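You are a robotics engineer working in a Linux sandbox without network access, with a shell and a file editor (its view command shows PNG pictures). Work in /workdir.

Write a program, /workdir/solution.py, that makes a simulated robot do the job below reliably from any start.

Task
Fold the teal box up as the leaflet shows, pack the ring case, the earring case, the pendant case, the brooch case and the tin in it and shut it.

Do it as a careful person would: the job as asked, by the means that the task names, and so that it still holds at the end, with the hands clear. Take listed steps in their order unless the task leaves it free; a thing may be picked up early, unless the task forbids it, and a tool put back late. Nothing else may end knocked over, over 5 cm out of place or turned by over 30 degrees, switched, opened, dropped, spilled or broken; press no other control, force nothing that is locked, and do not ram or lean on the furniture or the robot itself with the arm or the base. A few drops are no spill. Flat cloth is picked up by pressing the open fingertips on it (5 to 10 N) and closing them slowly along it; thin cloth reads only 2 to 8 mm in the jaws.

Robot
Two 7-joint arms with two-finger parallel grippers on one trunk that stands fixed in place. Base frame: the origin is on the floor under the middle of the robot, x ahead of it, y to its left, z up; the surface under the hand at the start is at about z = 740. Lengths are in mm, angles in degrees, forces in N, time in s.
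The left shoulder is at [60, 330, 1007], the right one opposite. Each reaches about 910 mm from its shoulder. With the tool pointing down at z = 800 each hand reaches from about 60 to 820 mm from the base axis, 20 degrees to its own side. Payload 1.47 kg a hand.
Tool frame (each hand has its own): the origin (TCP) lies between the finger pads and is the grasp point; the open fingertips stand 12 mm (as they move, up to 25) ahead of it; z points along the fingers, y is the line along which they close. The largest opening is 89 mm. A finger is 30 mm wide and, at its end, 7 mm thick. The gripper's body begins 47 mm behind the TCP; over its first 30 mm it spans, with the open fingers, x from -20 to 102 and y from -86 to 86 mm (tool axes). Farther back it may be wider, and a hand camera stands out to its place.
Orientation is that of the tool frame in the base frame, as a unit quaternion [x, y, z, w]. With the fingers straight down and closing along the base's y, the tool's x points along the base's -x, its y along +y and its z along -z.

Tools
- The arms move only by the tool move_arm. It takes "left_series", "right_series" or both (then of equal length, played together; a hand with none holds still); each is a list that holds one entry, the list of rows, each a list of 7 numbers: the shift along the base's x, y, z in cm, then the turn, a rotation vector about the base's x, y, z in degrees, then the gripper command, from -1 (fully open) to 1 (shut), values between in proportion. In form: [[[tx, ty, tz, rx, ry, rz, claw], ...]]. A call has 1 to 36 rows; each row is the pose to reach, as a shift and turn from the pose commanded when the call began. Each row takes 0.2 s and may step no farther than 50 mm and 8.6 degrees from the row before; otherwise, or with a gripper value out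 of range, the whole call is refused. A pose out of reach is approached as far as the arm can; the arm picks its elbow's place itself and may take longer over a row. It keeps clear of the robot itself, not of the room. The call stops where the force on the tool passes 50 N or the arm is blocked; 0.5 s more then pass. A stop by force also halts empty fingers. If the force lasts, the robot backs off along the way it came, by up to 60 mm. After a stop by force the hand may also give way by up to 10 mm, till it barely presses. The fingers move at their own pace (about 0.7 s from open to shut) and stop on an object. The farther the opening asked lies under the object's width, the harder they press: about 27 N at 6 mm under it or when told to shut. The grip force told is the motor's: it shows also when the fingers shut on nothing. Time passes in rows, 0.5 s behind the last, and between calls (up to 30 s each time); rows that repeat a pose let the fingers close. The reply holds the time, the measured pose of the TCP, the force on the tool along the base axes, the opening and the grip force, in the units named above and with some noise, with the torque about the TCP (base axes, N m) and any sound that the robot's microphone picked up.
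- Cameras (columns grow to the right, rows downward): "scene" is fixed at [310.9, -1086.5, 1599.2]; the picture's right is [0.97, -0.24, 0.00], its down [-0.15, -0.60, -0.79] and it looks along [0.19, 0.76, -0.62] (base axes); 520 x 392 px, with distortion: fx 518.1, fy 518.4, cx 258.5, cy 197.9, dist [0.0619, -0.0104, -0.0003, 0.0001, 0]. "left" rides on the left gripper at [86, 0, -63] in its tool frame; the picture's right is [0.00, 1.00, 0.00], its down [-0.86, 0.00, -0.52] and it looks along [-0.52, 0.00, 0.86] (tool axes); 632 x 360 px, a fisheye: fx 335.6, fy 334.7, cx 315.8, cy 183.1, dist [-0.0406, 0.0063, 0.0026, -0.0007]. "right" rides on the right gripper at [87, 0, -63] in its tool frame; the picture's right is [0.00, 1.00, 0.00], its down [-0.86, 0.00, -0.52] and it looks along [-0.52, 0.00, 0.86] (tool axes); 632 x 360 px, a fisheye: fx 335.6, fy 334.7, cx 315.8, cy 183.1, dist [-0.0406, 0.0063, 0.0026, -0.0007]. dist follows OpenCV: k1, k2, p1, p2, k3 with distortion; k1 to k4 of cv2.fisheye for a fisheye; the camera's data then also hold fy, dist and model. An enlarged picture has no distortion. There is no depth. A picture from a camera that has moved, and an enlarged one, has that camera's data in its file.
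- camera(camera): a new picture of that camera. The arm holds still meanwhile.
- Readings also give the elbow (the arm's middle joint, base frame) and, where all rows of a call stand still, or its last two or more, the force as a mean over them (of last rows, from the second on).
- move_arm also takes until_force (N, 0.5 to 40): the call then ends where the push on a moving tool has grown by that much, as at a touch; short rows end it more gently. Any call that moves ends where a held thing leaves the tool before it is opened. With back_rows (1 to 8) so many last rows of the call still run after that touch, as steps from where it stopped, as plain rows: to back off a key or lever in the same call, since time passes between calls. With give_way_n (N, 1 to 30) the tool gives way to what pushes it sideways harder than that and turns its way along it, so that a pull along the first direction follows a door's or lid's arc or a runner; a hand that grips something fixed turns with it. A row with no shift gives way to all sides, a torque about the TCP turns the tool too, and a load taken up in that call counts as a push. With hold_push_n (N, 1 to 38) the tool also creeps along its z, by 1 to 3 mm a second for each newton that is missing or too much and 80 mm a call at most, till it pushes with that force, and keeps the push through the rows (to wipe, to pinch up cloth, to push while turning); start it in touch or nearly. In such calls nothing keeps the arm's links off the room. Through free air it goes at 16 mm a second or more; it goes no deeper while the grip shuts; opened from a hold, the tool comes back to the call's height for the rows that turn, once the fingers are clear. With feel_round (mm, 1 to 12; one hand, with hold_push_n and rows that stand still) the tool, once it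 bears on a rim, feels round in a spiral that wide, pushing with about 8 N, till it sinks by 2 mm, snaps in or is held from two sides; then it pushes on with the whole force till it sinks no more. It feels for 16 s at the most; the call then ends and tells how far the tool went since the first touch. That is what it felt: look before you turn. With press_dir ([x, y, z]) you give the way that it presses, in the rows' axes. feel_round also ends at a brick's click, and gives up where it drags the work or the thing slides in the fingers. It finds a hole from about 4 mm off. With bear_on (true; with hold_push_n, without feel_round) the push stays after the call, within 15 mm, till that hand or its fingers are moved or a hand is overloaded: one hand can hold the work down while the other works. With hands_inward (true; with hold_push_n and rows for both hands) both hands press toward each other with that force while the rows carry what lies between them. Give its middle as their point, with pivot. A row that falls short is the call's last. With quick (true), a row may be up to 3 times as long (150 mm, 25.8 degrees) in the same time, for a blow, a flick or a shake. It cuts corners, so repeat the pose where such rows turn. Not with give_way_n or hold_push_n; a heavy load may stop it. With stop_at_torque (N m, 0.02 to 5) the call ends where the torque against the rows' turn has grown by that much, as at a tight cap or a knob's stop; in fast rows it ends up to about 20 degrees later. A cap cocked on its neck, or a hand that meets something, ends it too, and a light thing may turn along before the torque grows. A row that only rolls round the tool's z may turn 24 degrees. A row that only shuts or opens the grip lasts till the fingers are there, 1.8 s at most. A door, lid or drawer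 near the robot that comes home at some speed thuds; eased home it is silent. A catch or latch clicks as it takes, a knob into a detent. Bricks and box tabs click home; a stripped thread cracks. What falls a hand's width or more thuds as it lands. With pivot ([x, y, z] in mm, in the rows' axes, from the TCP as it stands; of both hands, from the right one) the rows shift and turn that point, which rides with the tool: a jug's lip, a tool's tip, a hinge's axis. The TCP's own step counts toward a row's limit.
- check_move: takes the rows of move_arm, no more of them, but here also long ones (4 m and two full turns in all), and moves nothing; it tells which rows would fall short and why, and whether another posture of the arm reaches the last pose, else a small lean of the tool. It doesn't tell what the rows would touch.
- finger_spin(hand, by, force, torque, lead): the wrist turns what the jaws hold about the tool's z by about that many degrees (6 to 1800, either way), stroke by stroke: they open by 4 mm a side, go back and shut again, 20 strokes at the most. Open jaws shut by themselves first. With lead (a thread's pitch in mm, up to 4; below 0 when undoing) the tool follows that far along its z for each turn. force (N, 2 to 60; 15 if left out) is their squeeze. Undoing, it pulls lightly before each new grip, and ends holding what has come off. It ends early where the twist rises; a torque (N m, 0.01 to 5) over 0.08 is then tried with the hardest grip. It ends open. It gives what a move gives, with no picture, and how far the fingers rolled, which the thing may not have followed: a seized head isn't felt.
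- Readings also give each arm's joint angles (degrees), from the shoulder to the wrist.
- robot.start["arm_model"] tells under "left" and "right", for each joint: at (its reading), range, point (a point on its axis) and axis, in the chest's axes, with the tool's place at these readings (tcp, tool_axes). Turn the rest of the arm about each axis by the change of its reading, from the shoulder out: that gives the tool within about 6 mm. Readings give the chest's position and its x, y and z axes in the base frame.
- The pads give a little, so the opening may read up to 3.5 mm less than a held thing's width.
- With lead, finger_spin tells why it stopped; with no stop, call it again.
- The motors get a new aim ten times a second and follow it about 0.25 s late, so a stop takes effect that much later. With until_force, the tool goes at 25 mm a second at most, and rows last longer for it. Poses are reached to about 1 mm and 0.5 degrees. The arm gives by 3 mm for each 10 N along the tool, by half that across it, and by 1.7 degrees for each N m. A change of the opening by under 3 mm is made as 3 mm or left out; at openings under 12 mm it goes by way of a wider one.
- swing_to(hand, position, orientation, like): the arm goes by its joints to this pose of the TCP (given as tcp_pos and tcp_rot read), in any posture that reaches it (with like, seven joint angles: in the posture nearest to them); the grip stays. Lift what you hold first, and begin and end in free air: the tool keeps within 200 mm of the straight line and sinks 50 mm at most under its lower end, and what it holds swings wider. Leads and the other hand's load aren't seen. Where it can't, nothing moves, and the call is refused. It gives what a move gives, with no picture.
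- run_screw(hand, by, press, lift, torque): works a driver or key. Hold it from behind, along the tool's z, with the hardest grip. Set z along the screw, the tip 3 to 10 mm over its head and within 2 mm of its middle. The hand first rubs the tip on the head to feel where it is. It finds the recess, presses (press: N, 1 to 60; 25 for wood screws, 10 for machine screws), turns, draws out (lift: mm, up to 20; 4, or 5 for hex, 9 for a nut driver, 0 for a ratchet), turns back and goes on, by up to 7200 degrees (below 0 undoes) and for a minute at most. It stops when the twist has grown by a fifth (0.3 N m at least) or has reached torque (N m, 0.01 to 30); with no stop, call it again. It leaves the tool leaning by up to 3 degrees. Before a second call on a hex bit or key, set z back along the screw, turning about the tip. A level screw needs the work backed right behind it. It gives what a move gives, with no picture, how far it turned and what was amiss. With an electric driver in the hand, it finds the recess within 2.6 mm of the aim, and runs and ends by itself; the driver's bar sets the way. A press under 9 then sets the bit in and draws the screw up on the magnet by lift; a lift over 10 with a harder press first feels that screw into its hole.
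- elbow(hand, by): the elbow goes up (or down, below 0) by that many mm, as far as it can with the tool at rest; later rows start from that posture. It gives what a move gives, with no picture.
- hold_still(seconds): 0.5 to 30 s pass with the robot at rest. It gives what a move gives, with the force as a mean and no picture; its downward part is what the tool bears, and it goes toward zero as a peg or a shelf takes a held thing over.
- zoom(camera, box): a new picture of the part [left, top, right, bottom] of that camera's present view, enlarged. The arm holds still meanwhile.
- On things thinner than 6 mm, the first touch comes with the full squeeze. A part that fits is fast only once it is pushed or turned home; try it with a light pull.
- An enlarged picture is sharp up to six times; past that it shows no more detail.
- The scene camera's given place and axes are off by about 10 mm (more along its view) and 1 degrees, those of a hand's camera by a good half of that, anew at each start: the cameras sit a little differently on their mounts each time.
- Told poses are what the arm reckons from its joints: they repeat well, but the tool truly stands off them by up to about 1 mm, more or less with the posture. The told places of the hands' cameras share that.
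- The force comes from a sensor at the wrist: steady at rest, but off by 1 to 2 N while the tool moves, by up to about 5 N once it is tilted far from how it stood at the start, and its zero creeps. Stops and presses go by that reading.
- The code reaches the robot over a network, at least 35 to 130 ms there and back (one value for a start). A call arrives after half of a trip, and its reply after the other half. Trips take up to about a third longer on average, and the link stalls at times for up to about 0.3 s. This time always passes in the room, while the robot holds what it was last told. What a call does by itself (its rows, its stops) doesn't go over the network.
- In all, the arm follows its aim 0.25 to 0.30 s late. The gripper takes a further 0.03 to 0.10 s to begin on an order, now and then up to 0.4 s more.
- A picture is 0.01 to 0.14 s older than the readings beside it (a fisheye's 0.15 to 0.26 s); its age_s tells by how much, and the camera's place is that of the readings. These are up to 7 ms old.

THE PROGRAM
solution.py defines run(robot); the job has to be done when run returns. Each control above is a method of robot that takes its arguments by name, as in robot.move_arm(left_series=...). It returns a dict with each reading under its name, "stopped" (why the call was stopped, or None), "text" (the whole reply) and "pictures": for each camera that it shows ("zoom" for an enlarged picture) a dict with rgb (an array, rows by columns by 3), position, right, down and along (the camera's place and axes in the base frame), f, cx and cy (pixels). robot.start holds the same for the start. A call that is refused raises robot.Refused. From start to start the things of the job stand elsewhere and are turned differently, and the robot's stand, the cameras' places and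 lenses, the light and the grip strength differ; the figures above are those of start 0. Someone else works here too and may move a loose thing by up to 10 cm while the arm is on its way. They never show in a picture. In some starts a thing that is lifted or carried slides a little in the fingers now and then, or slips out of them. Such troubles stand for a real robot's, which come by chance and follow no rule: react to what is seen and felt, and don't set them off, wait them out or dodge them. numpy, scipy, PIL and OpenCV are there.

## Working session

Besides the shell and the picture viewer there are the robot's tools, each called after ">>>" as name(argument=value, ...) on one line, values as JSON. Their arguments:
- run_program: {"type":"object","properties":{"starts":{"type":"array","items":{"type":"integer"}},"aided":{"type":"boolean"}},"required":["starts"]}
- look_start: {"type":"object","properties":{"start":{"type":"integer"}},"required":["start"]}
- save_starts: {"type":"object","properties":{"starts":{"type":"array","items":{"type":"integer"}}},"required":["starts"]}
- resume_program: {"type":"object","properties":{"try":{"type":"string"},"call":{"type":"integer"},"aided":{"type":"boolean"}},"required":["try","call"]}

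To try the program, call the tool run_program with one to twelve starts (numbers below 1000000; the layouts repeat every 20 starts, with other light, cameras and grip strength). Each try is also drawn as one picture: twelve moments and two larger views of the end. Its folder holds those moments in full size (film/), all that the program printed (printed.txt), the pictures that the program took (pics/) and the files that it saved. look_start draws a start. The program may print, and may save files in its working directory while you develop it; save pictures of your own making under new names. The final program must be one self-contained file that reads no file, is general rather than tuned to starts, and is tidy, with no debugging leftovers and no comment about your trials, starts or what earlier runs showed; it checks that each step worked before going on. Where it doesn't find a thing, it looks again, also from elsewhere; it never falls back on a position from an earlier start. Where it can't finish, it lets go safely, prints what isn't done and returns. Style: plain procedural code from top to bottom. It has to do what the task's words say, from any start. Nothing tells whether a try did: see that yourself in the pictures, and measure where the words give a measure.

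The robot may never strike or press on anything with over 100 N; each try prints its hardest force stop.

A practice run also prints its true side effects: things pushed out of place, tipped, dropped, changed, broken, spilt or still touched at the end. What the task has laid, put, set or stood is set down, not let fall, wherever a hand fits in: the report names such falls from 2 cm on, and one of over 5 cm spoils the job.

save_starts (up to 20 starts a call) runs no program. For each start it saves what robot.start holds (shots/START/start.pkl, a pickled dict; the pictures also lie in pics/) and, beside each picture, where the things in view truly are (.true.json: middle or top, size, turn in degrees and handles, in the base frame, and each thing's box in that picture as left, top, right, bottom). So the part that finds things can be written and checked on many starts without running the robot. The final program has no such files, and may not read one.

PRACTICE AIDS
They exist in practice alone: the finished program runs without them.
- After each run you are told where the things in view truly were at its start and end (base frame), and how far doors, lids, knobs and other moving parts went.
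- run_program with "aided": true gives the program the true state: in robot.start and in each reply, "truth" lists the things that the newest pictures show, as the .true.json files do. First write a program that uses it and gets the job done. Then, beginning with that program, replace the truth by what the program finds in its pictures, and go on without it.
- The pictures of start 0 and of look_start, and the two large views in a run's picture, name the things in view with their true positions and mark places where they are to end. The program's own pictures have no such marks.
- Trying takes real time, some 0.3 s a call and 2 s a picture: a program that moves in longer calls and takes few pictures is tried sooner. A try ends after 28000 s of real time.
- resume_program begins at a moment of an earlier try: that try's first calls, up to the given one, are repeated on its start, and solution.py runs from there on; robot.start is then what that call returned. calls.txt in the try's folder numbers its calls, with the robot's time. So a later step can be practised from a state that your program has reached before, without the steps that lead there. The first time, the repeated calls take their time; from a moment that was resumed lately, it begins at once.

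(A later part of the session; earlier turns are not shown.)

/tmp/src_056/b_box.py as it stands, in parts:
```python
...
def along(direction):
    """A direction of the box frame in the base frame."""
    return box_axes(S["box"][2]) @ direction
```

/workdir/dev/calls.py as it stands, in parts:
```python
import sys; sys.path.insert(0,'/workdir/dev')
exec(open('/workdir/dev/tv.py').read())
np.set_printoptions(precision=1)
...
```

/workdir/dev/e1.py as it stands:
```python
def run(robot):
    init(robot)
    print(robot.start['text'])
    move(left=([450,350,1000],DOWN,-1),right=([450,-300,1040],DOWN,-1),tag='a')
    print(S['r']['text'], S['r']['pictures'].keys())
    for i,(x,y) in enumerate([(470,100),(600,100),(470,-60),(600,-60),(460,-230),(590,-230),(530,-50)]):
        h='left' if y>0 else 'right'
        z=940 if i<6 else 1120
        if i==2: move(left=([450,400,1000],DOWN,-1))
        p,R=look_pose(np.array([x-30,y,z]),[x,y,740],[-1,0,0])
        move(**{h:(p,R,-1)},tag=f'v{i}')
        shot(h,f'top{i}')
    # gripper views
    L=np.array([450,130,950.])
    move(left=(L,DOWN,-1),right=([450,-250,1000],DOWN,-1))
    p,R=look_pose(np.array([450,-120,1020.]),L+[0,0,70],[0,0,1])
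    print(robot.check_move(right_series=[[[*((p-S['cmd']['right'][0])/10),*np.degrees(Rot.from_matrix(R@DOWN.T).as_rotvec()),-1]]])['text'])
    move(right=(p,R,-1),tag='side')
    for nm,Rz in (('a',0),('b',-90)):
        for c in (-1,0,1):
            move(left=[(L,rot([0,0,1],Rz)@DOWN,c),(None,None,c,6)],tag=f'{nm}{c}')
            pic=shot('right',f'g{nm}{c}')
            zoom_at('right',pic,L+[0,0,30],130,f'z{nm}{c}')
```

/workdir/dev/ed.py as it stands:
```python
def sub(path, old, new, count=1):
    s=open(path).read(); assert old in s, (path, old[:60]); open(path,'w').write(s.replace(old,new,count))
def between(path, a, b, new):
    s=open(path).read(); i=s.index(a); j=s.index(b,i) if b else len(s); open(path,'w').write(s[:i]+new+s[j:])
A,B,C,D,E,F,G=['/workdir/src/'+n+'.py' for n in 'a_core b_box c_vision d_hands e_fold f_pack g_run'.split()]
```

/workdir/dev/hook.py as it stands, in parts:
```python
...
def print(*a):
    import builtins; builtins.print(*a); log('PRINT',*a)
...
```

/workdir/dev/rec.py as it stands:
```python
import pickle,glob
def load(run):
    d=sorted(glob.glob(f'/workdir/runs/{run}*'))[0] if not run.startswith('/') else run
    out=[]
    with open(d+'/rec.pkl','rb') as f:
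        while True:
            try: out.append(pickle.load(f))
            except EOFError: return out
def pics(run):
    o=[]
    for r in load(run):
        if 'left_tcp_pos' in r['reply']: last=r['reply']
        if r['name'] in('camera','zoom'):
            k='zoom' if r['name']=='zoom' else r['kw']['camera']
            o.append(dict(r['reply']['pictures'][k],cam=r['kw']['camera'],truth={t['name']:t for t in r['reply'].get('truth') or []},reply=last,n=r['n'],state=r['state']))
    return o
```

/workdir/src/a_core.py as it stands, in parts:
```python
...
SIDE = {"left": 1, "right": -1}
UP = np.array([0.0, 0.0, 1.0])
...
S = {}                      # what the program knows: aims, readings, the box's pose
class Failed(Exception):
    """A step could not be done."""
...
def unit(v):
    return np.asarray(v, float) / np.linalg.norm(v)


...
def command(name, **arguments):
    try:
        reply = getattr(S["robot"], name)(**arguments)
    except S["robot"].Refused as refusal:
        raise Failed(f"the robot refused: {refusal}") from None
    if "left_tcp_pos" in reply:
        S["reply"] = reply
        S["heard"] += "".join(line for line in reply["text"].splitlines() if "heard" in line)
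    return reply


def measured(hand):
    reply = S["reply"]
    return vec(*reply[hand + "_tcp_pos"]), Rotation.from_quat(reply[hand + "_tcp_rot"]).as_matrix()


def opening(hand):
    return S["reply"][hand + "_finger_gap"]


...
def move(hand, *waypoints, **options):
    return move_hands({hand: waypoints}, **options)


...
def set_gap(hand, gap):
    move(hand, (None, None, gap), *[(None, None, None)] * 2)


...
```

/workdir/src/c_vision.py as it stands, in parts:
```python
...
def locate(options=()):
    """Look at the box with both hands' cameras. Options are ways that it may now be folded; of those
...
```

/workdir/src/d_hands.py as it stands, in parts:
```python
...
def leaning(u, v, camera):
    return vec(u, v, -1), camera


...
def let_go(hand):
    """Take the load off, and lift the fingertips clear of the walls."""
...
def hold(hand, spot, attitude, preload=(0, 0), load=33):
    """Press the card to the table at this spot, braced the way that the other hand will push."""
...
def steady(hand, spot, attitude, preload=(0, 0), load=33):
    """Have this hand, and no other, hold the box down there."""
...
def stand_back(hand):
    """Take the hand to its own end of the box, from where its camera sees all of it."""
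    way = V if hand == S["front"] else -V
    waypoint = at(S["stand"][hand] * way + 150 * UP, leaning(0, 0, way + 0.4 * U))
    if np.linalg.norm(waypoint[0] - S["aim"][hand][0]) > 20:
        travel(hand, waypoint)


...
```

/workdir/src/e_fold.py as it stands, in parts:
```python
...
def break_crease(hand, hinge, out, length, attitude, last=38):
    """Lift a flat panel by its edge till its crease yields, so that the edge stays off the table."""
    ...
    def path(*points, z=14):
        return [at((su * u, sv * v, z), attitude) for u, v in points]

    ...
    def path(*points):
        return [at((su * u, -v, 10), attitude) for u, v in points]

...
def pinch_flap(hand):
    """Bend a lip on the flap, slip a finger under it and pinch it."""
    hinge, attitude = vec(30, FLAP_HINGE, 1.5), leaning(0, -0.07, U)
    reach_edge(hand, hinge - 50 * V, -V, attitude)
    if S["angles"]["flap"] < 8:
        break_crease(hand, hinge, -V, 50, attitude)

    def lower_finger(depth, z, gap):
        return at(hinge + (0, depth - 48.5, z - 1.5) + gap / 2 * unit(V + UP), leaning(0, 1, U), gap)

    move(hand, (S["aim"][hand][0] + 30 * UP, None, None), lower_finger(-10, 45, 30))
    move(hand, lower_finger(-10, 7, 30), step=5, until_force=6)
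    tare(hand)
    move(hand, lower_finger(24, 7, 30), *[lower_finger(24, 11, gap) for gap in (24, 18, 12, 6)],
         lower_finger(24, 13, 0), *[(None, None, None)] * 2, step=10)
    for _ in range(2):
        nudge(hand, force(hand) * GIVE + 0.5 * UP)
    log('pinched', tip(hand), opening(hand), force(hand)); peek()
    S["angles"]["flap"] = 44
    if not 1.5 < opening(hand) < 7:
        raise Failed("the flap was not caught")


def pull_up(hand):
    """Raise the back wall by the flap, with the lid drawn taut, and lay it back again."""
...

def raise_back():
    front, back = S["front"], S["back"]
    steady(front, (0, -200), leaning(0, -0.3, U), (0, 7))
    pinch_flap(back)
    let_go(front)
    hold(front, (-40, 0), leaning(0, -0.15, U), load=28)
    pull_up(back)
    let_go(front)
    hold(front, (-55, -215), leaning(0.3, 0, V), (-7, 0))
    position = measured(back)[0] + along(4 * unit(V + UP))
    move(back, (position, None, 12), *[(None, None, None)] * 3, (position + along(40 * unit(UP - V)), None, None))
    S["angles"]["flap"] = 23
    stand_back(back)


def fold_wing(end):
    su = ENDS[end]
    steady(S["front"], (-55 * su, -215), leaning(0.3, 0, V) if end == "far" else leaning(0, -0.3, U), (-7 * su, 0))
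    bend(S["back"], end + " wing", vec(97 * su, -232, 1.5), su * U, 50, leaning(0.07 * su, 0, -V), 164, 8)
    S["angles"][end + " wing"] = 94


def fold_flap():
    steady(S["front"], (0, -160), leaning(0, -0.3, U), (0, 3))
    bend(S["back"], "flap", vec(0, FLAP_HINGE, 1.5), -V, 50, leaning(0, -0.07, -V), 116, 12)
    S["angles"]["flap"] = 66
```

```bash
cd /workdir; dev/S 079_start106 'MARK fold_front_wall' 'MARK tuck_ear far' 150; grep -h 'pressed' runs/079*/log.txt
```

```text
MARK fold_front_wall call 292 t 484.1 [18, 3, -6, 123, 0, 54, 78] [35, 30, 2, 114, 26, 25, 107]
 carry 64 14.7 2.8 [-41.6 176.9 54.4]
 carry 60 3.4 2.0 [-40.5 185.1 34.1]
front up [0.3 1.6 1.6]
roll 43 81 [-39.6 69.7 82.5] 55.2 [-0.2 -0.7 3.4]
 call 321 t 541.6 stopped in row 6 (left hand): the arm was blocked (forearm o []
PRINT front wall: the arm ran into something
unrolled [-39.8 66.3 71. ] [-0.7 0.6 5.1]
roll 46 56 [-39.5 64.7 54.1] 50.8 [-2.1 -1.9 15.4]
roll 48 48 [-39.3 63.9 50. ] 46.0 [-4.2 -2. 21.3]
roll 51 41 [-39.6 63.6 48.2] 41.6 [-4.3 -3.8 24.2]
roll 54 34 [-39.6 64.6 45. ] 39.1 [-5.8 -1.4 29.6]
roll 58 28 [-39.6 65.6 42.9] 36.8 [-3.2 -1.3 31.5]
roll 64 22 [-39.8 67.7 36.9] 32.9 [-2.1 -3.7 32.9]
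roll 70 15 [-39.8 71.7 28.8] 24.8 [-2.5 -3.8 33.1]
roll 73 8 [-43.4 78.1 10.8] 13.1 [ 1.7 -1.2 19.6]
sink [-44. 78.1 8. ] 12.9 [ 0.7 -0.7 4.4]
 call 331 t 558.5 stopped in row 3 (left hand): the held thing left the tool; []
sink [-44.5 78.4 6.6] 13.1 [ 0.1 -0.1 0.2]
sink [-44.5 78.4 6.6] 13.1 [-1. 0.6 2.9]
sink [-43.8 78.4 5.2] 12.9 [-1.3 1. 4.9]
sink [-44.1 78.6 4.2] 12.9 [1.2 0.3 3.7]
MARK lock_front call 335 t 563.5 [-39, 31, 60, 132, -45, 39, -128] [35, 30, 2, 114, 26, 25, 107]
press [-40.2 85.1 27.7] 16.3 [-1.8 -7.3 4.8]
press [-39.3 85.3 18.9] 16.3 [ 1.8 -9.5 13.5]
 call 352 t 586.4 ['heard: click, click']
press [-38.2 85.1 15.6] 16.3 [-2.1 -7.5 27.1]
home [-37.5 84.5 14.4] 15.6 [-0.4 -0. 30.4]
home [-36.5 83.7 12.7] 15.2 [-0. 0.2 40.5]
home [-37.3 84.1 13.6] 15.6 [ 0.9 -1.2 30. ]
MARK tuck_ear right far call 362 t 601.1 [-22, 57, 52, 89, -26, 88, -145] [37, 18, -1, 115, 21, 36, 113]
 tuck [ 80.4 -45.3 10.6] [-0.7 -0.4 -0.2]
 tuck [ 82.9 -44.6 10.7] [-2.7 -0.3 1.2]
 tuck [ 83.5 -44.4 10.3] [-7.3 -1.7 1.8]
MARK tuck_ear right near call 374 t 623.0 [-22, 57, 52, 89, -26, 88, -145] [43, 20, -14, 109, 17, 41, 111]
 tuck [-81. -45.4 10. ] [ 0.8 -0.1 0.2]
 tuck [-83.3 -45.4 10.9] [ 2.7 -0.1 0.5]
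 tuck [-83.7 -45.5 11.4] [5.3 0.5 0.1]
MARK fold_back_wall call 396 t 662.6 [5, 2, 7, 123, 0, 54, 78] [34, 11, -3, 112, 1, 57, 100]
MARK slide_box call 396 t 662.6 [5, 2, 7, 123, 0, 54, 78] [34, 11, -3, 112, 1, 57, 100]
MARK raise_back call 396 t 662.6 [5, 2, 7, 123, 0, 54, 78] [34, 11, -3, 112, 1, 57, 100]
MARK pinch_flap right call 413 t 687.7 [38, 39, 5, 101, 20, 30, 23] [19, -3, -14, 130, -1, 54, 78]
 carry 38 14.3 3.2 [ 29.2 -336.4 32. ]
pinched [ 29.1 -311.2 17.8] 3.2 [-0.8 2.2 1.8]
MARK pull_up right call 452 t 751.1 [38, 20, -8, 130, 24, 27, 7] [-8, 26, 0, 123, 60, 54, -52]
 pull 6 213.2 3.1 -0.0 3.2
 pull 14 214.1 4.2 0.3 2.8
 pull 24 214.5 5.9 1.1 3.2
 pull 36 214.1 5.9 1.1 3.2
 pull 50 213.6 6.1 1.0 3.2
 pull 64 213.1 6.5 0.8 3.2
 pull 76 212.3 5.7 0.7 3.2
 pull 84 211.9 5.9 0.5 3.2
 pull 90 211.5 6.2 0.4 3.2
 pull 95 210.9 4.3 0.4 3.2
MARK fold_lid call 484 t 806.5 [69, 36, -17, 108, -8, 26, 151] [6, -2, -1, 128, 0, 54, 75]
MARK slide_box call 484 t 806.5 [69, 36, -17, 108, -8, 26, 151] [6, -2, -1, 128, 0, 54, 75]
MARK fold_wing far call 484 t 806.5 [69, 36, -17, 108, -8, 26, 151] [6, -2, -1, 128, 0, 54, 75]
 carry 38 10.0 3.1 [ 138.8 -232.4 33.5]
 carry 60 4.1 2.8 [ 133.1 -232.7 31.7]
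 over 164 157.0 [ 0.6 -0.5 3.3]
 over 167 161.1 [-0.3 -0.5 3.6]
 over 170 164.2 [-0.7 -0.6 3.5]
MARK fold_wing near call 521 t 867.1 [69, 36, -17, 108, -8, 26, 151] [10, -2, -4, 128, 0, 54, 75]
 carry 38 13.8 4.1 [-140.2 -231.9 30.5]
 carry 60 6.7 3.2 [-133.7 -232.7 31.7]
 over 164 157.5 [-0.3 -1. 3.4]
 over 167 160.6 [-0.5 -1.2 3.2]
 over 170 163.1 [-0.1 -1.4 3.3]
MARK fold_flap call 574 t 949.8 [32, 48, 10, 86, 11, 35, 28] [11, -2, -6, 129, 0, 54, 75]
 carry 60 0.4 3.0 [ -1.2 -328.9 30.4]
 over 116 109.7 [ 0.1 -3.4 -0.4]
 over 119 112.5 [-0.2 -3.1 0.4]
 over 122 116.6 [-0.6 -2.9 0.4]
MARK pack_things call 615 t 1014.8 [32, 23, 8, 106, 16, 41, 26] [7, -3, -2, 129, 0, 54, 76]
MARK pack ring case call 618 t 1019.0 [-1, 2, -3, 124, 0, 54, 62] [7, -3, -2, 129, 0, 54, 76]
 grasp ring case left cost 2.1 fingers [ 0. 0. -100.] camera 31.4 46
 item ring case 0.8 [410.8 323.4 -58.6] ((46, 46, 32), 'ring case')
 grasp ring case left cost 0.8 fingers [ 0. 0. -100.] camera 31.4 46
 gripped 45.3 [-0.2 -0. 0.2]
 slot ring case [-63. 26. 3.] room 7.8
 slot ring case [-63. 26. 3.] room 7.8
 call 630 t 1041.9 stopped in row 18 (left hand): the force on the tool changed []
 set ring case [-62.7 25.7 21.9] [ 0.2 -0.3 0. ] 45.3 [-1.3 1. 4.2]
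 item ring case 1.0 [447.3 107.9 -2.1] ((46, 46, 32), 'ring case')
MARK pack earring case call 634 t 1046.6 [7, 0, 23, 127, 0, 53, 28] [7, -3, -2, 129, 0, 54, 76]
 grasp earring case left cost 4.6 fingers [ 0. -0. -100.] camera -75.6 42
 item earring case 1.0 [677.4 280. -79.9] ((55, 42, 26), 'earring case')
 grasp earring case left cost 2.1 fingers [ 0. -0. -100.] camera -79.9 42
 gripped 41.2 [-0. -0.2 0.8]
 slot earring case [ 0. 28. 3.] room 6.7
 slot earring case [ 0. 28. 3.] room 6.7
 call 646 t 1071.3 stopped in row 18 (left hand): the force on the tool changed []
 set earring case [ 0.5 27.6 16.2] [ 0.5 -0.3 0.3] 41.2 [-1. 0.1 3.1]
 item earring case 1.1 [511.4 107.4 -2.4] ((55, 42, 26), 'earring case')
MARK pack pendant case call 650 t 1075.8 [23, 10, 3, 115, 0, 55, 24] [7, -3, -2, 129, 0, 54, 76]
 grasp pendant case left cost 0.7 fingers [ 0. 0. -100.] camera 11.2 70
 item pendant case 1.0 [481.4 422. -78.6] ((70, 46, 26), 'pendant case')
 grasp pendant case left cost 0.0 fingers [ 0. 0. -100.] camera 11.4 70
 gripped 68.8 [-0.3 -0.2 1.9]
 slot pendant case [ 39. -39. 3.] room 7.2
 slot pendant case [ 39. -39. 3.] room 7.2
 call 662 t 1100.1 stopped in row 17 (left hand): the force on the tool changed []
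 set pendant case [ 39.2 -38.9 16.4] [0.2 0. 0.8] 68.8 [ 0.6 -0.2 1.1]
 item pendant case 1.1 [547.7 40.9 181.5] ((70, 46, 26), 'pendant case')
MARK pack brooch case call 666 t 1104.8 [20, 23, 13, 99, -6, 59, -58] [7, -3, -2, 129, 0, 54, 76]
 grasp brooch case right cost 2.5 fingers [ 0. -0. -100.] camera -13.2 50
 item brooch case 1.0 [ 647.2 -337.8 -12. ] ((50, 50, 28), 'brooch case')
 grasp brooch case right cost 0.3 fingers [ 0. -0. -100.] camera -12.0 50
 gripped 49.2 [-0. -0.3 0.7]
 slot brooch case [-48. -38. 3.] room 9.2
 slot brooch case [-48. -38. 3.] room 9.2
 set brooch case [-47.3 -38.4 17.7] [ 0.7 -0.3 -0.2] 49.2 [ 0.1 -0.8 2.4]
 item brooch case 1.2 [462. 41.4 -93.7] ((50, 50, 28), 'brooch case')
MARK pack tin call 684 t 1141.5 [4, 2, -8, 124, 0, 54, 62] [19, 20, 26, 104, -10, 58, -38]
 grasp tin right cost 2.5 fingers [ 0. 0. -100.] camera 70.0 47
 item tin 0.9 [ 653.2 -245.4 10. ] ((47, 47, 24), 'tin')
 grasp tin right cost 1.5 fingers [ 0. 0. -100.] camera 70.0 47
 gripped 46.7 [-0.1 -0. -0. ]
 slot tin [63. 29. 3.] room 4.3
 slot tin [63. 29. 3.] room 4.3
 set tin [64. 29.1 14. ] [ 0.9 -0.1 0.1] 46.7 [-0.2 -0.6 2.5]
 item tin 1.1 [572.5 109.2 -2.4] ((47, 47, 24), 'tin')
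MARK shut call 702 t 1178.5 [4, 2, -8, 124, 0, 54, 62] [9, -2, -4, 129, 0, 54, 76]
 lift 10 212.7 5.2 0.2
 lift 20 214.0 3.9 0.1
 lift 31 214.6 3.6 0.1
 lift 42 214.9 0.5 0.2
 lift 50 213.4 -0.4 0.2
 lift 57 211.4 -0.4 0.1
 lift 63 209.3 -0.4 -0.0
 lift 68 207.3 -0.4 -0.3
 lift 72 205.2 -0.1 -0.2
 over [-0.3 0.5 2.3]
 flap [0.8 2.7 0.7] [-0.2 -0.5 0.4]
 tuck [0.5 2.6 0.1] [-0.7 -0.6 1.6]
 tuck [ 0.7 2.7 -0.1] [-1.2 -0.7 2.7]
 tuck [ 0.2 2.3 -1. ] [-1.8 -1.1 4.4]
 down [-0.2 1.2 2.1]
 down [-0.6 1.5 2.4]
 down [-0.3 1.9 1.6]
 pressed [ 0.2 63.5 61.1] [-0.7 -0.2 2.7]
PRINT The box is folded, packed and shut.
MARK end call 757 t 1276.3 [2, 3, 10, 122, -1, 54, 79] [33, 12, -2, 112, 1, 57, 100]
  pressed [-0.3 63.2 61.4] [-0.9  0.2  2.4]
  pressed [ 0.2 63.5 61.1] [-0.7 -0.2  2.7]
  pressed [ 0.1 63.2 61.5] [-0.1  0.1  1.2]
  pressed [ 0.2 63.6 61.1] [-0.4 -0.2  1.2]
  pressed [ 0.1 63.7 60.9] [-0.3 -0.2  1.9]
```

```bash
cd /workdir; cat > /tmp/a.py <<'E'
exec(open('/workdir/dev/tv.py').read())
R=load('079_start100')
for r in R[421:423]:
    print(r['n'],[round((1-x[6])/2*88.9,1) for x in r['kw']['right_series'][0]],r['reply']['text'][:150].replace('\n',' | '), [l for l in r['reply']['text'].split('\n')[1:] if not l.startswith(('left','right','chest','time'))])
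R=load('079_start106')
for r in R[292:324]:
    p=r['reply']
    if 'left_tcp_pos' in p and r['n'] in (293,294,295,296,297,318,319,320,321,322,323): print(r['n'],r['name'],np.round(p['left_joint angles']),p['left_elbow'],np.round(p['right_joint angles']),p['right_elbow'],p['stopped'])
print(R[320]['reply']['text'][:400]); print(R[320]['state']['box'])
E
python3 /tmp/a.py; grep -h 'MARK lock_front' runs/07[6789]*/log.txt runs/066*/log.txt; ls runs/079_start106/film
```

```text
422 [30.0, 30.0, 30.0, 30.0, 24.0, 18.0, 12.0, 6.0, 0.0, 0.0, 0.0, 0.0, 0.0] time: 689.2 | left_tcp_pos: [529.6, -140.2, 766.1] | left_tcp_rot: [0.988, 0.006, 0.01, 0.152] | left_contact_force: [-0.9, 6.6, 27.4] | left_mean force: [-0. []
423 [0.0, 0.0, 0.0] time: 690.3 | left_tcp_pos: [529.6, -140.2, 766.1] | left_tcp_rot: [0.988, 0.006, 0.01, 0.152] | left_contact_force: [-0.8, 6.6, 27.3] | left_mean force: [-0. []
293 swing_to [  16.   -5.  -10.  133.   -6.   53. -173.] [86.0, 332.0, 1303.9] [ 35.  30.   2. 114.  26.  25. 107.] [217.1, -215.9, 1232.7] None
294 move_arm [  16.   -3.  -10.  135.   -6.   48. -173.] [99.1, 328.9, 1302.0] [ 35.  30.   2. 114.  26.  25. 107.] [217.1, -215.9, 1232.7] None
295 move_arm [  15.   10.  -10.  140.   -4.   31. -174.] [160.1, 313.1, 1287.0] [ 35.  30.   2. 114.  26.  25. 107.] [217.1, -215.9, 1232.7] None
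296 move_arm [  14.   11.  -10.  140.   -4.   30. -174.] [167.2, 310.9, 1283.9] [ 35.  30.   2. 114.  26.  25. 107.] [217.1, -215.9, 1232.7] None
297 move_arm [  14.   13.   -9.  140.   -4.   28. -174.] [174.1, 310.0, 1281.1] [ 35.  30.   2. 114.  26.  25. 107.] [217.1, -215.9, 1232.7] None
318 move_arm [  17.    8.   -6.  138.   -5.   34. -168.] [151.9, 309.0, 1289.0] [ 35.  30.   2. 114.  26.  25. 107.] [217.1, -215.9, 1232.7] None
319 move_arm [  24.    7.    3.  128.   -0.   45. -155.] [138.0, 292.8, 1292.1] [ 35.  30.   2. 114.  26.  25. 107.] [217.1, -215.9, 1232.7] None
320 move_arm [  21.    6.    2.  132.   -0.   42. -159.] [137.0, 297.8, 1293.0] [ 35.  30.   2. 114.  26.  25. 107.] [217.1, -215.9, 1232.7] None
321 move_arm [ -66.   40.   81.  137.  -32.   36. -147.] [187.0, 487.0, 1226.0] [ 35.  30.   2. 114.  26.  25. 107.] [216.8, -217.0, 1232.9] stopped in row 6 (left hand): the arm was blocked (forearm on something outside); the commanded pose is now the measured one
322 move_arm [ -64.   42.   77.  137.  -34.   34. -147.] [196.1, 491.9, 1216.1] [ 35.  30.   2. 114.  26.  25. 107.] [216.8, -217.0, 1232.9] None
323 move_arm [ -61.   39.   76.  136.  -34.   35. -144.] [200.0, 475.0, 1226.2] [ 35.  30.   2. 114.  26.  25. 107.] [216.8, -217.0, 1232.9] None
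time: 541.6
left_tcp_pos: [470.8, 156.3, 831.1]
left_tcp_rot: [0.03, 0.982, -0.185, 0.0]
left_contact_force: [0.4, 0.9, 2.8]
left_mean force: [-0.74, 0.49, 5.02]
left_moment: [-0.25, 0.1, -0.08]
left_finger_gap: 55.2
left_grasp_force: 0.7
left_joint angles: [-66.0, 40.1, 80.6, 136.6, -32.3, 36.3, -146.6]
left_elbow: [187.0, 487.0, 1226.0]
right_tcp_pos: [504.3, 35.3, 770.6]
right_tcp_rot: [-0.683,
[507.27  80.38  -2.63]
MARK lock_front  call 322 t 510.2 [2, 26, 26, 122, -20, 36, -136] [21, 31, 9, 113, 21, 28, 99]
MARK lock_front  call 296 t 490.8 [153, -18, -126, 141, -30, 31, -116] [23, 28, 14, 118, 18, 27, 97]
MARK lock_front  call 358 t 584.3 [97, 21, -60, 142, 35, 32, -156] [22, 26, 14, 121, 18, 28, 92]
MARK lock_front  call 279 t 453.2 [143, -21, -113, 146, -38, 31, -129] [19, 16, 23, 142, 22, 10, 120]
MARK lock_front  call 298 t 489.8 [145, -19, -118, 145, -34, 31, -120] [40, 22, 0, 127, 34, 23, 95]
MARK lock_front  call 356 t 611.2 [-85, -39, 109, 135, 56, 46, 152] [53, 27, -11, 122, 40, 22, 109]
MARK lock_front  call 314 t 543.1 [-77, -32, 101, 148, 55, 40, 159] [46, 30, 0, 115, 28, 24, 111]
MARK lock_front  call 323 t 541.2 [79, 35, -53, 123, 43, 42, 162] [45, 25, -10, 124, 42, 22, 105]
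MARK lock_front  call 286 t 475.8 [5, 25, 23, 123, -17, 35, -138] [21, 31, 9, 114, 20, 28, 100]
MARK lock_front  call 292 t 484.4 [-33, 26, 64, 139, -43, 36, -126] [18, 16, 21, 141, 23, 11, 117]
MARK lock_front  call 335 t 563.5 [-39, 31, 60, 132, -45, 39, -128] [35, 30, 2, 114, 26, 25, 107]
MARK lock_front  call 337 t 543.5 [86, 15, -53, 144, 26, 29, -149] [23, 30, 15, 115, 16, 30, 93]
MARK lock_front  call 366 t 596.7 [43, 27, -35, 123, 26, 36, 163] [36, 49, 5, 83, 13, 35, 127]
MARK lock_front  call 264 t 446.1 [137, -42, -110, 132, -58, 48, -122] [50, 25, -12, 124, 43, 23, 101]
MARK lock_front  call 278 t 470.8 [18, 21, 11, 123, -8, 35, -145] [20, 31, 10, 113, 20, 28, 99]
MARK lock_front  call 318 t 539.3 [25, 24, 5, 121, -4, 35, -134] [16, 36, 11, 105, 16, 36, 90]
00_0s.png
01_46s.png
02_85s.png
03_138s.png
04_196s.png
05_306s.png
06_434s.png
07_627s.png
08_733s.png
09_908s.png
10_1064s.png
11_1277s.png
```

```bash
cd /workdir; cat > /tmp/a.py <<'E'
exec(open('/workdir/dev/tv.py').read())
import os
n=0
for d in sorted(glob.glob('/workdir/runs/0[67]*_start*')):
    if not os.path.exists(d+'/rec.pkl'): continue
    R=load(d)
    for i,r in enumerate(R):
        if r['name']!='move_arm' or r['reply']['stopped']: continue
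        for h in SIDE:
            if h+'_series' not in r['kw']: continue
            g=[round((1-x[6])/2*88.9,1) for x in r['kw'][h+'_series'][0]]
            if len(set(g))<2 : continue
            n+=1
            nx=next((q['reply'] for q in R[i+1:] if 'left_tcp_pos' in q['reply']),r['reply'])
            m,f=r['reply'][h+'_finger_gap'],r['reply'][h+'_grasp_force']
            if abs(m-g[-1])>2 and f<min(12,2.2*(m-g[-1])) or m<g[-1]-3: print(d[-12:],r['n'],h,g[-7:],m,f,'next',nx[h+'_finger_gap'],nx[h+'_grasp_force'])
print(n)
E
python3 /tmp/a.py | tail -40
```

```text
/066_start40 266 left [40.0, 36.0, 36.0, 36.0] 39.2 4.0 next 34.7 11.1
/066_start40 267 left [32.5, 29.0, 29.0, 29.0] 34.7 11.1 next 33.6 13.2
/066_start55 307 left [58.5, 58.0, 58.0, 58.0] 60.1 3.8 next 55.6 4.5
/066_start55 308 left [55.5, 53.0, 53.0, 53.0] 55.6 4.5 next 46.4 5.5
/067_start40 274 left [40.0, 36.0, 36.0, 36.0] 39.7 4.6 next 33.9 13.3
/068_start40 264 left [53.5, 53.0, 53.0, 53.0] 55.2 1.9 next 50.4 0.6
/068_start40 270 left [44.5, 41.0, 41.0, 41.0] 43.2 2.5 next 38.4 6.7
/068_start40 272 left [38.0, 35.0, 35.0, 35.0] 38.4 6.7 next 33.9 11.7
/069_start40 268 left [53.5, 53.0, 53.0, 53.0] 55.2 1.5 next 49.9 3.9
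/071_start40 306 left [51.0, 50.0, 50.0, 50.0] 52.8 6.1 next 48.8 8.6
/077_start63 266 left [49.5, 48.0, 48.0, 48.0] 50.7 5.6 next 47.2 6.4
078_start107 698 left [74.0, 62.0, 62.0, 62.0, 62.0, 62.0] 68.8 11.9 next 68.8 11.8
078_start108 353 left [13.5, 12.0, 12.0, 12.0] 14.1 4.4 next 13.6 3.4
079_start100 422 right [12.0, 6.0, 0.0, 0.0, 0.0, 0.0, 0.0] 7.6 6.2 next 7.6 6.3
079_start119 267 left [13.0, 14.0, 15.0, 15.0, 15.0] 17.2 0.9 next 15.2 1.6
518
```

```bash
cd /workdir; python3 - <<'E'
exec(open('dev/ed.py').read())
sub(E,'''    if S["angles"]["flap"] < 8:
        break_crease(hand, hinge, -V, 50, attitude)
''','''    break_crease(hand, hinge, -V, 50, attitude)
''')
sub(E,'''         lower_finger(24, 13, 0), *[(None, None, None)] * 2, step=10)
''','''         lower_finger(24, 13, 0), *[(None, None, None)] * 2, step=10)
    if opening(hand) > 5:
        set_gap(hand, 14)
        set_gap(hand, 0)
''')
between(E,'def raise_back():','def fold_wing','''def raise_back():
    """Crease the back wall, and leave the lid lying on the table."""
    front, back = S["front"], S["back"]
    for _ in range(3):
        try:
            steady(front, (0, -200), leaning(0, -0.3, U), (0, 7))
            pinch_flap(back)
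            let_go(front)
            hold(front, (-40, 0), leaning(0, -0.15, U), load=28)
            pull_up(back)
            creased = True
        except Failed as trouble:
            print(f"back wall: {trouble}")
            creased = False
        if creased:
            let_go(front)
            hold(front, (-55, -215), leaning(0.3, 0, V), (-7, 0))
        position = measured(back)[0] + along(4 * unit(V + UP))
        move(back, (position, None, 12), *[(None, None, None)] * 3, (position + along(40 * unit(UP - V)), None, None))
        S["angles"]["flap"] = 23
        stand_back(back)
        if creased:
            return
        locate()
    raise Failed("the back wall could not be raised")


''')
E
sed -n '/^def raise_back/,/^def fold_wing/p' src/e_fold.py | tail -5
dev/B 079_start100 424 '
position = measured(back)[0] + along(4 * unit(V + UP))
move(back, (position, None, 12), *[(None, None, None)] * 3, (position + along(40 * unit(UP - V)), None, None))
S["angles"]["flap"] = 23
stand_back(back); locate(); raise_back(); peek(); fold_lid(); pack_things(); shut()'
```

```text
        locate()
    raise Failed("the back wall could not be raised")


def fold_wing(end):
```

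>>> resume_program(try="079_start100", call=424, aided=true)

```text
start 100: the program ran to its end; ended at 1348 s after 412 calls; force stops 0; side effects: none; picture: runs/080_start100/film.png
truly, at the start (base frame, mm): teal box middle [536.0, 15.0, 741.0], turned 177.0 degrees; ring case middle [496.0, 320.0, 756.0], turned 15.0 degrees; teal box inside top [536.0, 14.0, 743.0], turned 177.0 degrees; earring case middle [749.0, 296.0, 753.0], turned 25.0 degrees; pendant case middle [498.0, 411.0, 753.0], turned 91.0 degrees; brooch case middle [573.0, -449.0, 754.0], turned -118.0 degrees; tin middle [664.0, -342.0, 752.0], turned 113.0 degrees; teal box inner wall middle [544.0, 190.0, 741.0], turned to -0.0 degrees (shut 90.0, open 0.0); teal box wall top middle [542.0, 158.0, 741.0], turned to -0.0 degrees (shut 90.0, open 0.0); teal box front wall middle [541.0, 126.0, 741.0], turned to -0.0 degrees (shut 90.0, open 0.0); teal box right front ear middle [410.0, 129.0, 741.0], turned to -0.0 degrees (shut 90.0, open 0.0); teal box left front ear middle [671.0, 117.0, 741.0], turned to -0.0 degrees (shut 90.0, open 0.0); teal box right side middle [405.0, 21.0, 741.0], turned to 0.0 degrees (shut 90.0, open 0.0); teal box right back ear middle [401.0, -86.0, 741.0], turned to 0.0 degrees (shut 90.0, open 0.0); teal box right lid wing middle [407.0, -199.0, 741.0], turned to 0.0 degrees (shut 90.0, open 0.0); teal box left side middle [666.0, 10.0, 741.0], turned to 0.0 degrees (shut 90.0, open 0.0)
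truly, at the end (base frame, mm): teal box wall top middle [525.0, 130.0, 800.0], turned to 87.7 degrees (shut 90.0, open 0.0); teal box back wall middle [529.0, -31.0, 771.0], turned to 87.9 degrees (shut 90.0, open 0.0); teal box front wall middle [525.0, 134.0, 771.0], turned to 89.5 degrees (shut 90.0, open 0.0); teal box inner wall middle [526.0, 126.0, 771.0], turned to 91.6 degrees (shut 90.0, open 0.0); teal box lid flap middle [526.0, 122.0, 773.0], turned to 86.9 degrees (shut 90.0, open 0.0); teal box lid middle [527.0, 45.0, 798.0], turned to 92.9 degrees (shut 90.0, open 0.0); teal box right lid wing middle [431.0, 46.0, 776.0], turned to 90.7 degrees (shut 90.0, open 0.0); teal box left lid wing middle [624.0, 50.0, 776.0], turned to 90.9 degrees (shut 90.0, open 0.0); teal box right side middle [425.0, 49.0, 771.0], turned to 89.4 degrees (shut 90.0, open 0.0); teal box left side middle [629.0, 54.0, 771.0], turned to 89.4 degrees (shut 90.0, open 0.0); leaflet middle [883.0, -121.0, 873.0], turned -85.0 degrees
truly, parts that move: teal box inner wall turns from 90 (shut) to 0 (open) degrees: -0 at the start, -0 to 122.2 on the way, 91.6 at the end; teal box wall top turns from 90 (shut) to 0 (open) degrees: -0 at the start, -0 to 89.2 on the way, 87.7 at the end; teal box front wall turns from 90 (shut) to 0 (open) degrees: -0 at the start, -0 to 90.8 on the way, 89.5 at the end; teal box right front ear turns from 90 (shut) to 0 (open) degrees: -0 at the start, -18.1 to 147.5 on the way, 89.6 at the end; teal box left front ear turns from 90 (shut) to 0 (open) degrees: -0 at the start, -23.5 to 148.5 on the way, 89.6 at the end; teal box right side turns from 90 (shut) to 0 (open) degrees: 0 at the start, 0 to 143.1 on the way, 89.4 at the end; teal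 box right back ear turns from 90 (shut) to 0 (open) degrees: 0 at the start, -18.1 to 172 on the way, 89.6 at the end; teal box right lid wing turns from 90 (shut) to 0 (open) degrees: 0 at the start, 0 to 163.8 on the way, 90.7 at the end
```

```bash
cd /workdir; dev/L 080 150 | grep -v -e share -e grasp -e slot -e item -e ' T ' | head -50
```

```text
=== 080_start100
  LOC 430 [527.   52.2   0.8] err [ 0.6 -1.4 -0.3] f=17/20 fs=89/90 fbe=98/97 ns=89/90 nbe=98/100
MARK raise_back  call 430 t 700.0 [38, 45, 6, 91, 15, 33, 30] [-8, 4, 10, 121, -1, 55, 69]
MARK pinch_flap right call 430 t 700.0 [38, 45, 6, 91, 15, 33, 30] [-8, 4, 10, 121, -1, 55, 69]
  carry 38 2.4 2.8 [  28.9 -334.8   28.3]
pinched [  29.  -309.8   18.7] 3.0 [-0.1  2.   1.9]
  LOC 457 [525.7  53.6   1.1] err [-0.9  3.2  0.2] fw=90/90 wt=88/90 iw=91/90 f=44/41 ffe=90/90 ns=89/90 nbe=98/93
  LOC 467 [525.7  53.2   1.1] err [-0.9  2.9  0. ] wt=88/90 iw=91/90 f=44/42 fs=89/90 fbe=98/97 ns=89/90 nfe=90/90 nbe=98/92
MARK pull_up right call 467 t 758.0 [28, 23, 3, 126, 14, 27, 20] [-24, 33, 15, 113, 46, 55, -45]
  pull 6 213.2 1.1 -0.2 3.0
  pull 14 215.2 3.8 0.5 2.7
  pull 24 215.8 6.5 1.0 2.7
  pull 36 215.0 6.2 1.1 2.7
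  pull 50 214.4 6.6 1.0 2.7
  pull 64 213.6 6.5 0.6 2.7
  pull 76 212.9 4.4 0.5 2.7
  pull 84 213.2 6.2 0.2 2.7
  pull 90 212.6 5.4 -0.0 2.7
  pull 95 212.4 4.6 -0.3 2.7
  LOC 485 [525.9  52.7   1.3] err [-1.1  0.9  0.1] f=44/46 fbe=98/97 ns=89/90 nbe=98/92
  LOC 496 [524.8  54.2   1.5] err [-1.3  2.6  0.2] f=44/46 fbe=98/97 ns=89/90 nbe=98/92
MARK fold_lid  call 501 t 812.8 [64, 42, -13, 96, -10, 32, 155] [-4, 5, 6, 121, 0, 55, 69]
MARK slide_box  call 501 t 812.8 [64, 42, -13, 96, -10, 32, 155] [-4, 5, 6, 121, 0, 55, 69]
MARK fold_wing far call 501 t 812.8 [64, 42, -13, 96, -10, 32, 155] [-4, 5, 6, 121, 0, 55, 69]
  carry 38 10.6 3.0 [ 140.2 -233.    32.7]
  carry 60 3.9 3.1 [ 135.5 -232.3   31.3]
  over 164 157.4 [0.2 0.  3.6]
  over 167 161.3 [0.5 0.  3.3]
  over 170 164.6 [-0.3 -0.4  3.3]
  LOC 538 [526.8  52.2   0.9] err [ 0.6  0.6 -0.4] iw=92/90 f=18/19 fs=89/90 fbe=98/97 fww=92/90 ns=89/90 nbe=98/92
MARK fold_wing near call 538 t 872.8 [64, 42, -13, 96, -10, 32, 155] [6, 5, -5, 121, 1, 55, 68]
  LOC 544 [527.5  51.    0.9] err [ 1.1 -0.8 -0.3] f=18/20 fs=89/90 fbe=98/97 fww=92/92 ns=89/90 nbe=98/92
  LOC 555 [526.1  51.    1.1] err [-0.2 -0.8 -0.1] iw=92/90 f=18/21 fs=89/90 fbe=98/97 fww=92/91 ns=89/90 nbe=98/92
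  carry 38 13.3 3.9 [-140.  -232.    31.1]
  carry 60 6.9 3.4 [-133.9 -231.7   32.2]
  over 164 158.1 [-1.1  0.4  3.4]
  over 167 160.4 [-0.7  1.5  3.5]
  over 170 164.0 [-0.   1.2  3.4]
  LOC 592 [525.6  50.6   1.2] err [-0.7 -1.2 -0.1] iw=92/90 f=18/21 fbe=98/97 fww=92/91 ns=89/90 nbe=98/92 nww=91/92
MARK fold_flap  call 592 t 953.2 [34, 54, 9, 74, 10, 40, 33] [9, 4, -8, 121, 1, 55, 68]
  LOC 598 [527.1  51.8   0.8] err [ 1.6 -0.7 -0.5] wt=88/90 iw=92/90 f=18/20 fs=89/90 fbe=98/97 fww=92/91 ns=89/90 nbe=98/92 nww=91/90
  LOC 608 [527.4  50.3   0.9] err [ 1.1 -1.5 -0.2] wt=88/90 iw=92/90 f=18/21 fs=89/90 ffe=90/90 fbe=98/97 fww=92/92 ns=89/90 nbe=98/92 nww=91/91
  carry 60 1.9 2.6 [  -0.4 -328.6   31.5]
  over 116 109.6 [-1.1 -3.6 -0.3]
  over 119 113.0 [-1.1 -3.3  0.1]
  over 122 116.2 [-0.9 -3.3  0.1]
  LOC 631 [526.9  53.2   1.3] err [0.6 1.4 0.2] wt=88/90 iw=92/90 f=65/72 fs=89/90 ffe=90/90 fbe=98/97 fww=92/93 ns=89/90 nbe=98/92 nww=91/89
MARK pack_things  call 632 t 1015.6 [36, 29, 4, 96, 16, 43, 29] [10, 4, -8, 121, 1, 55, 68]
MARK pack ring case call 635 t 1020.4 [3, 2, -4, 124, 0, 54, 69] [10, 4, -8, 121, 1, 55, 68]
      err ring case [-0.8  0. ] 0.1 z 756.0 tilt 0 box [-24.9 267.4]
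```

```bash
cd /workdir; dev/B; tail -3 runs/080_start100/log.txt | cut -c1-120
```

```text
UNDEFINED {'RESUMES'}
    share 0.9
  LOC 836 [527.6  53.    1.1] err [ 0.4  1.4 -0.3] fw=90/90 wt=88/90 iw=92/90 bw=88/86 l=93/92 f=87/90 fs=89/90 fbe=90/9
MARK end call 836 t 1348.1 [18, 5, -2, 120, 0, 55, 85] [34, 13, -8, 110, 2, 58, 92]
```

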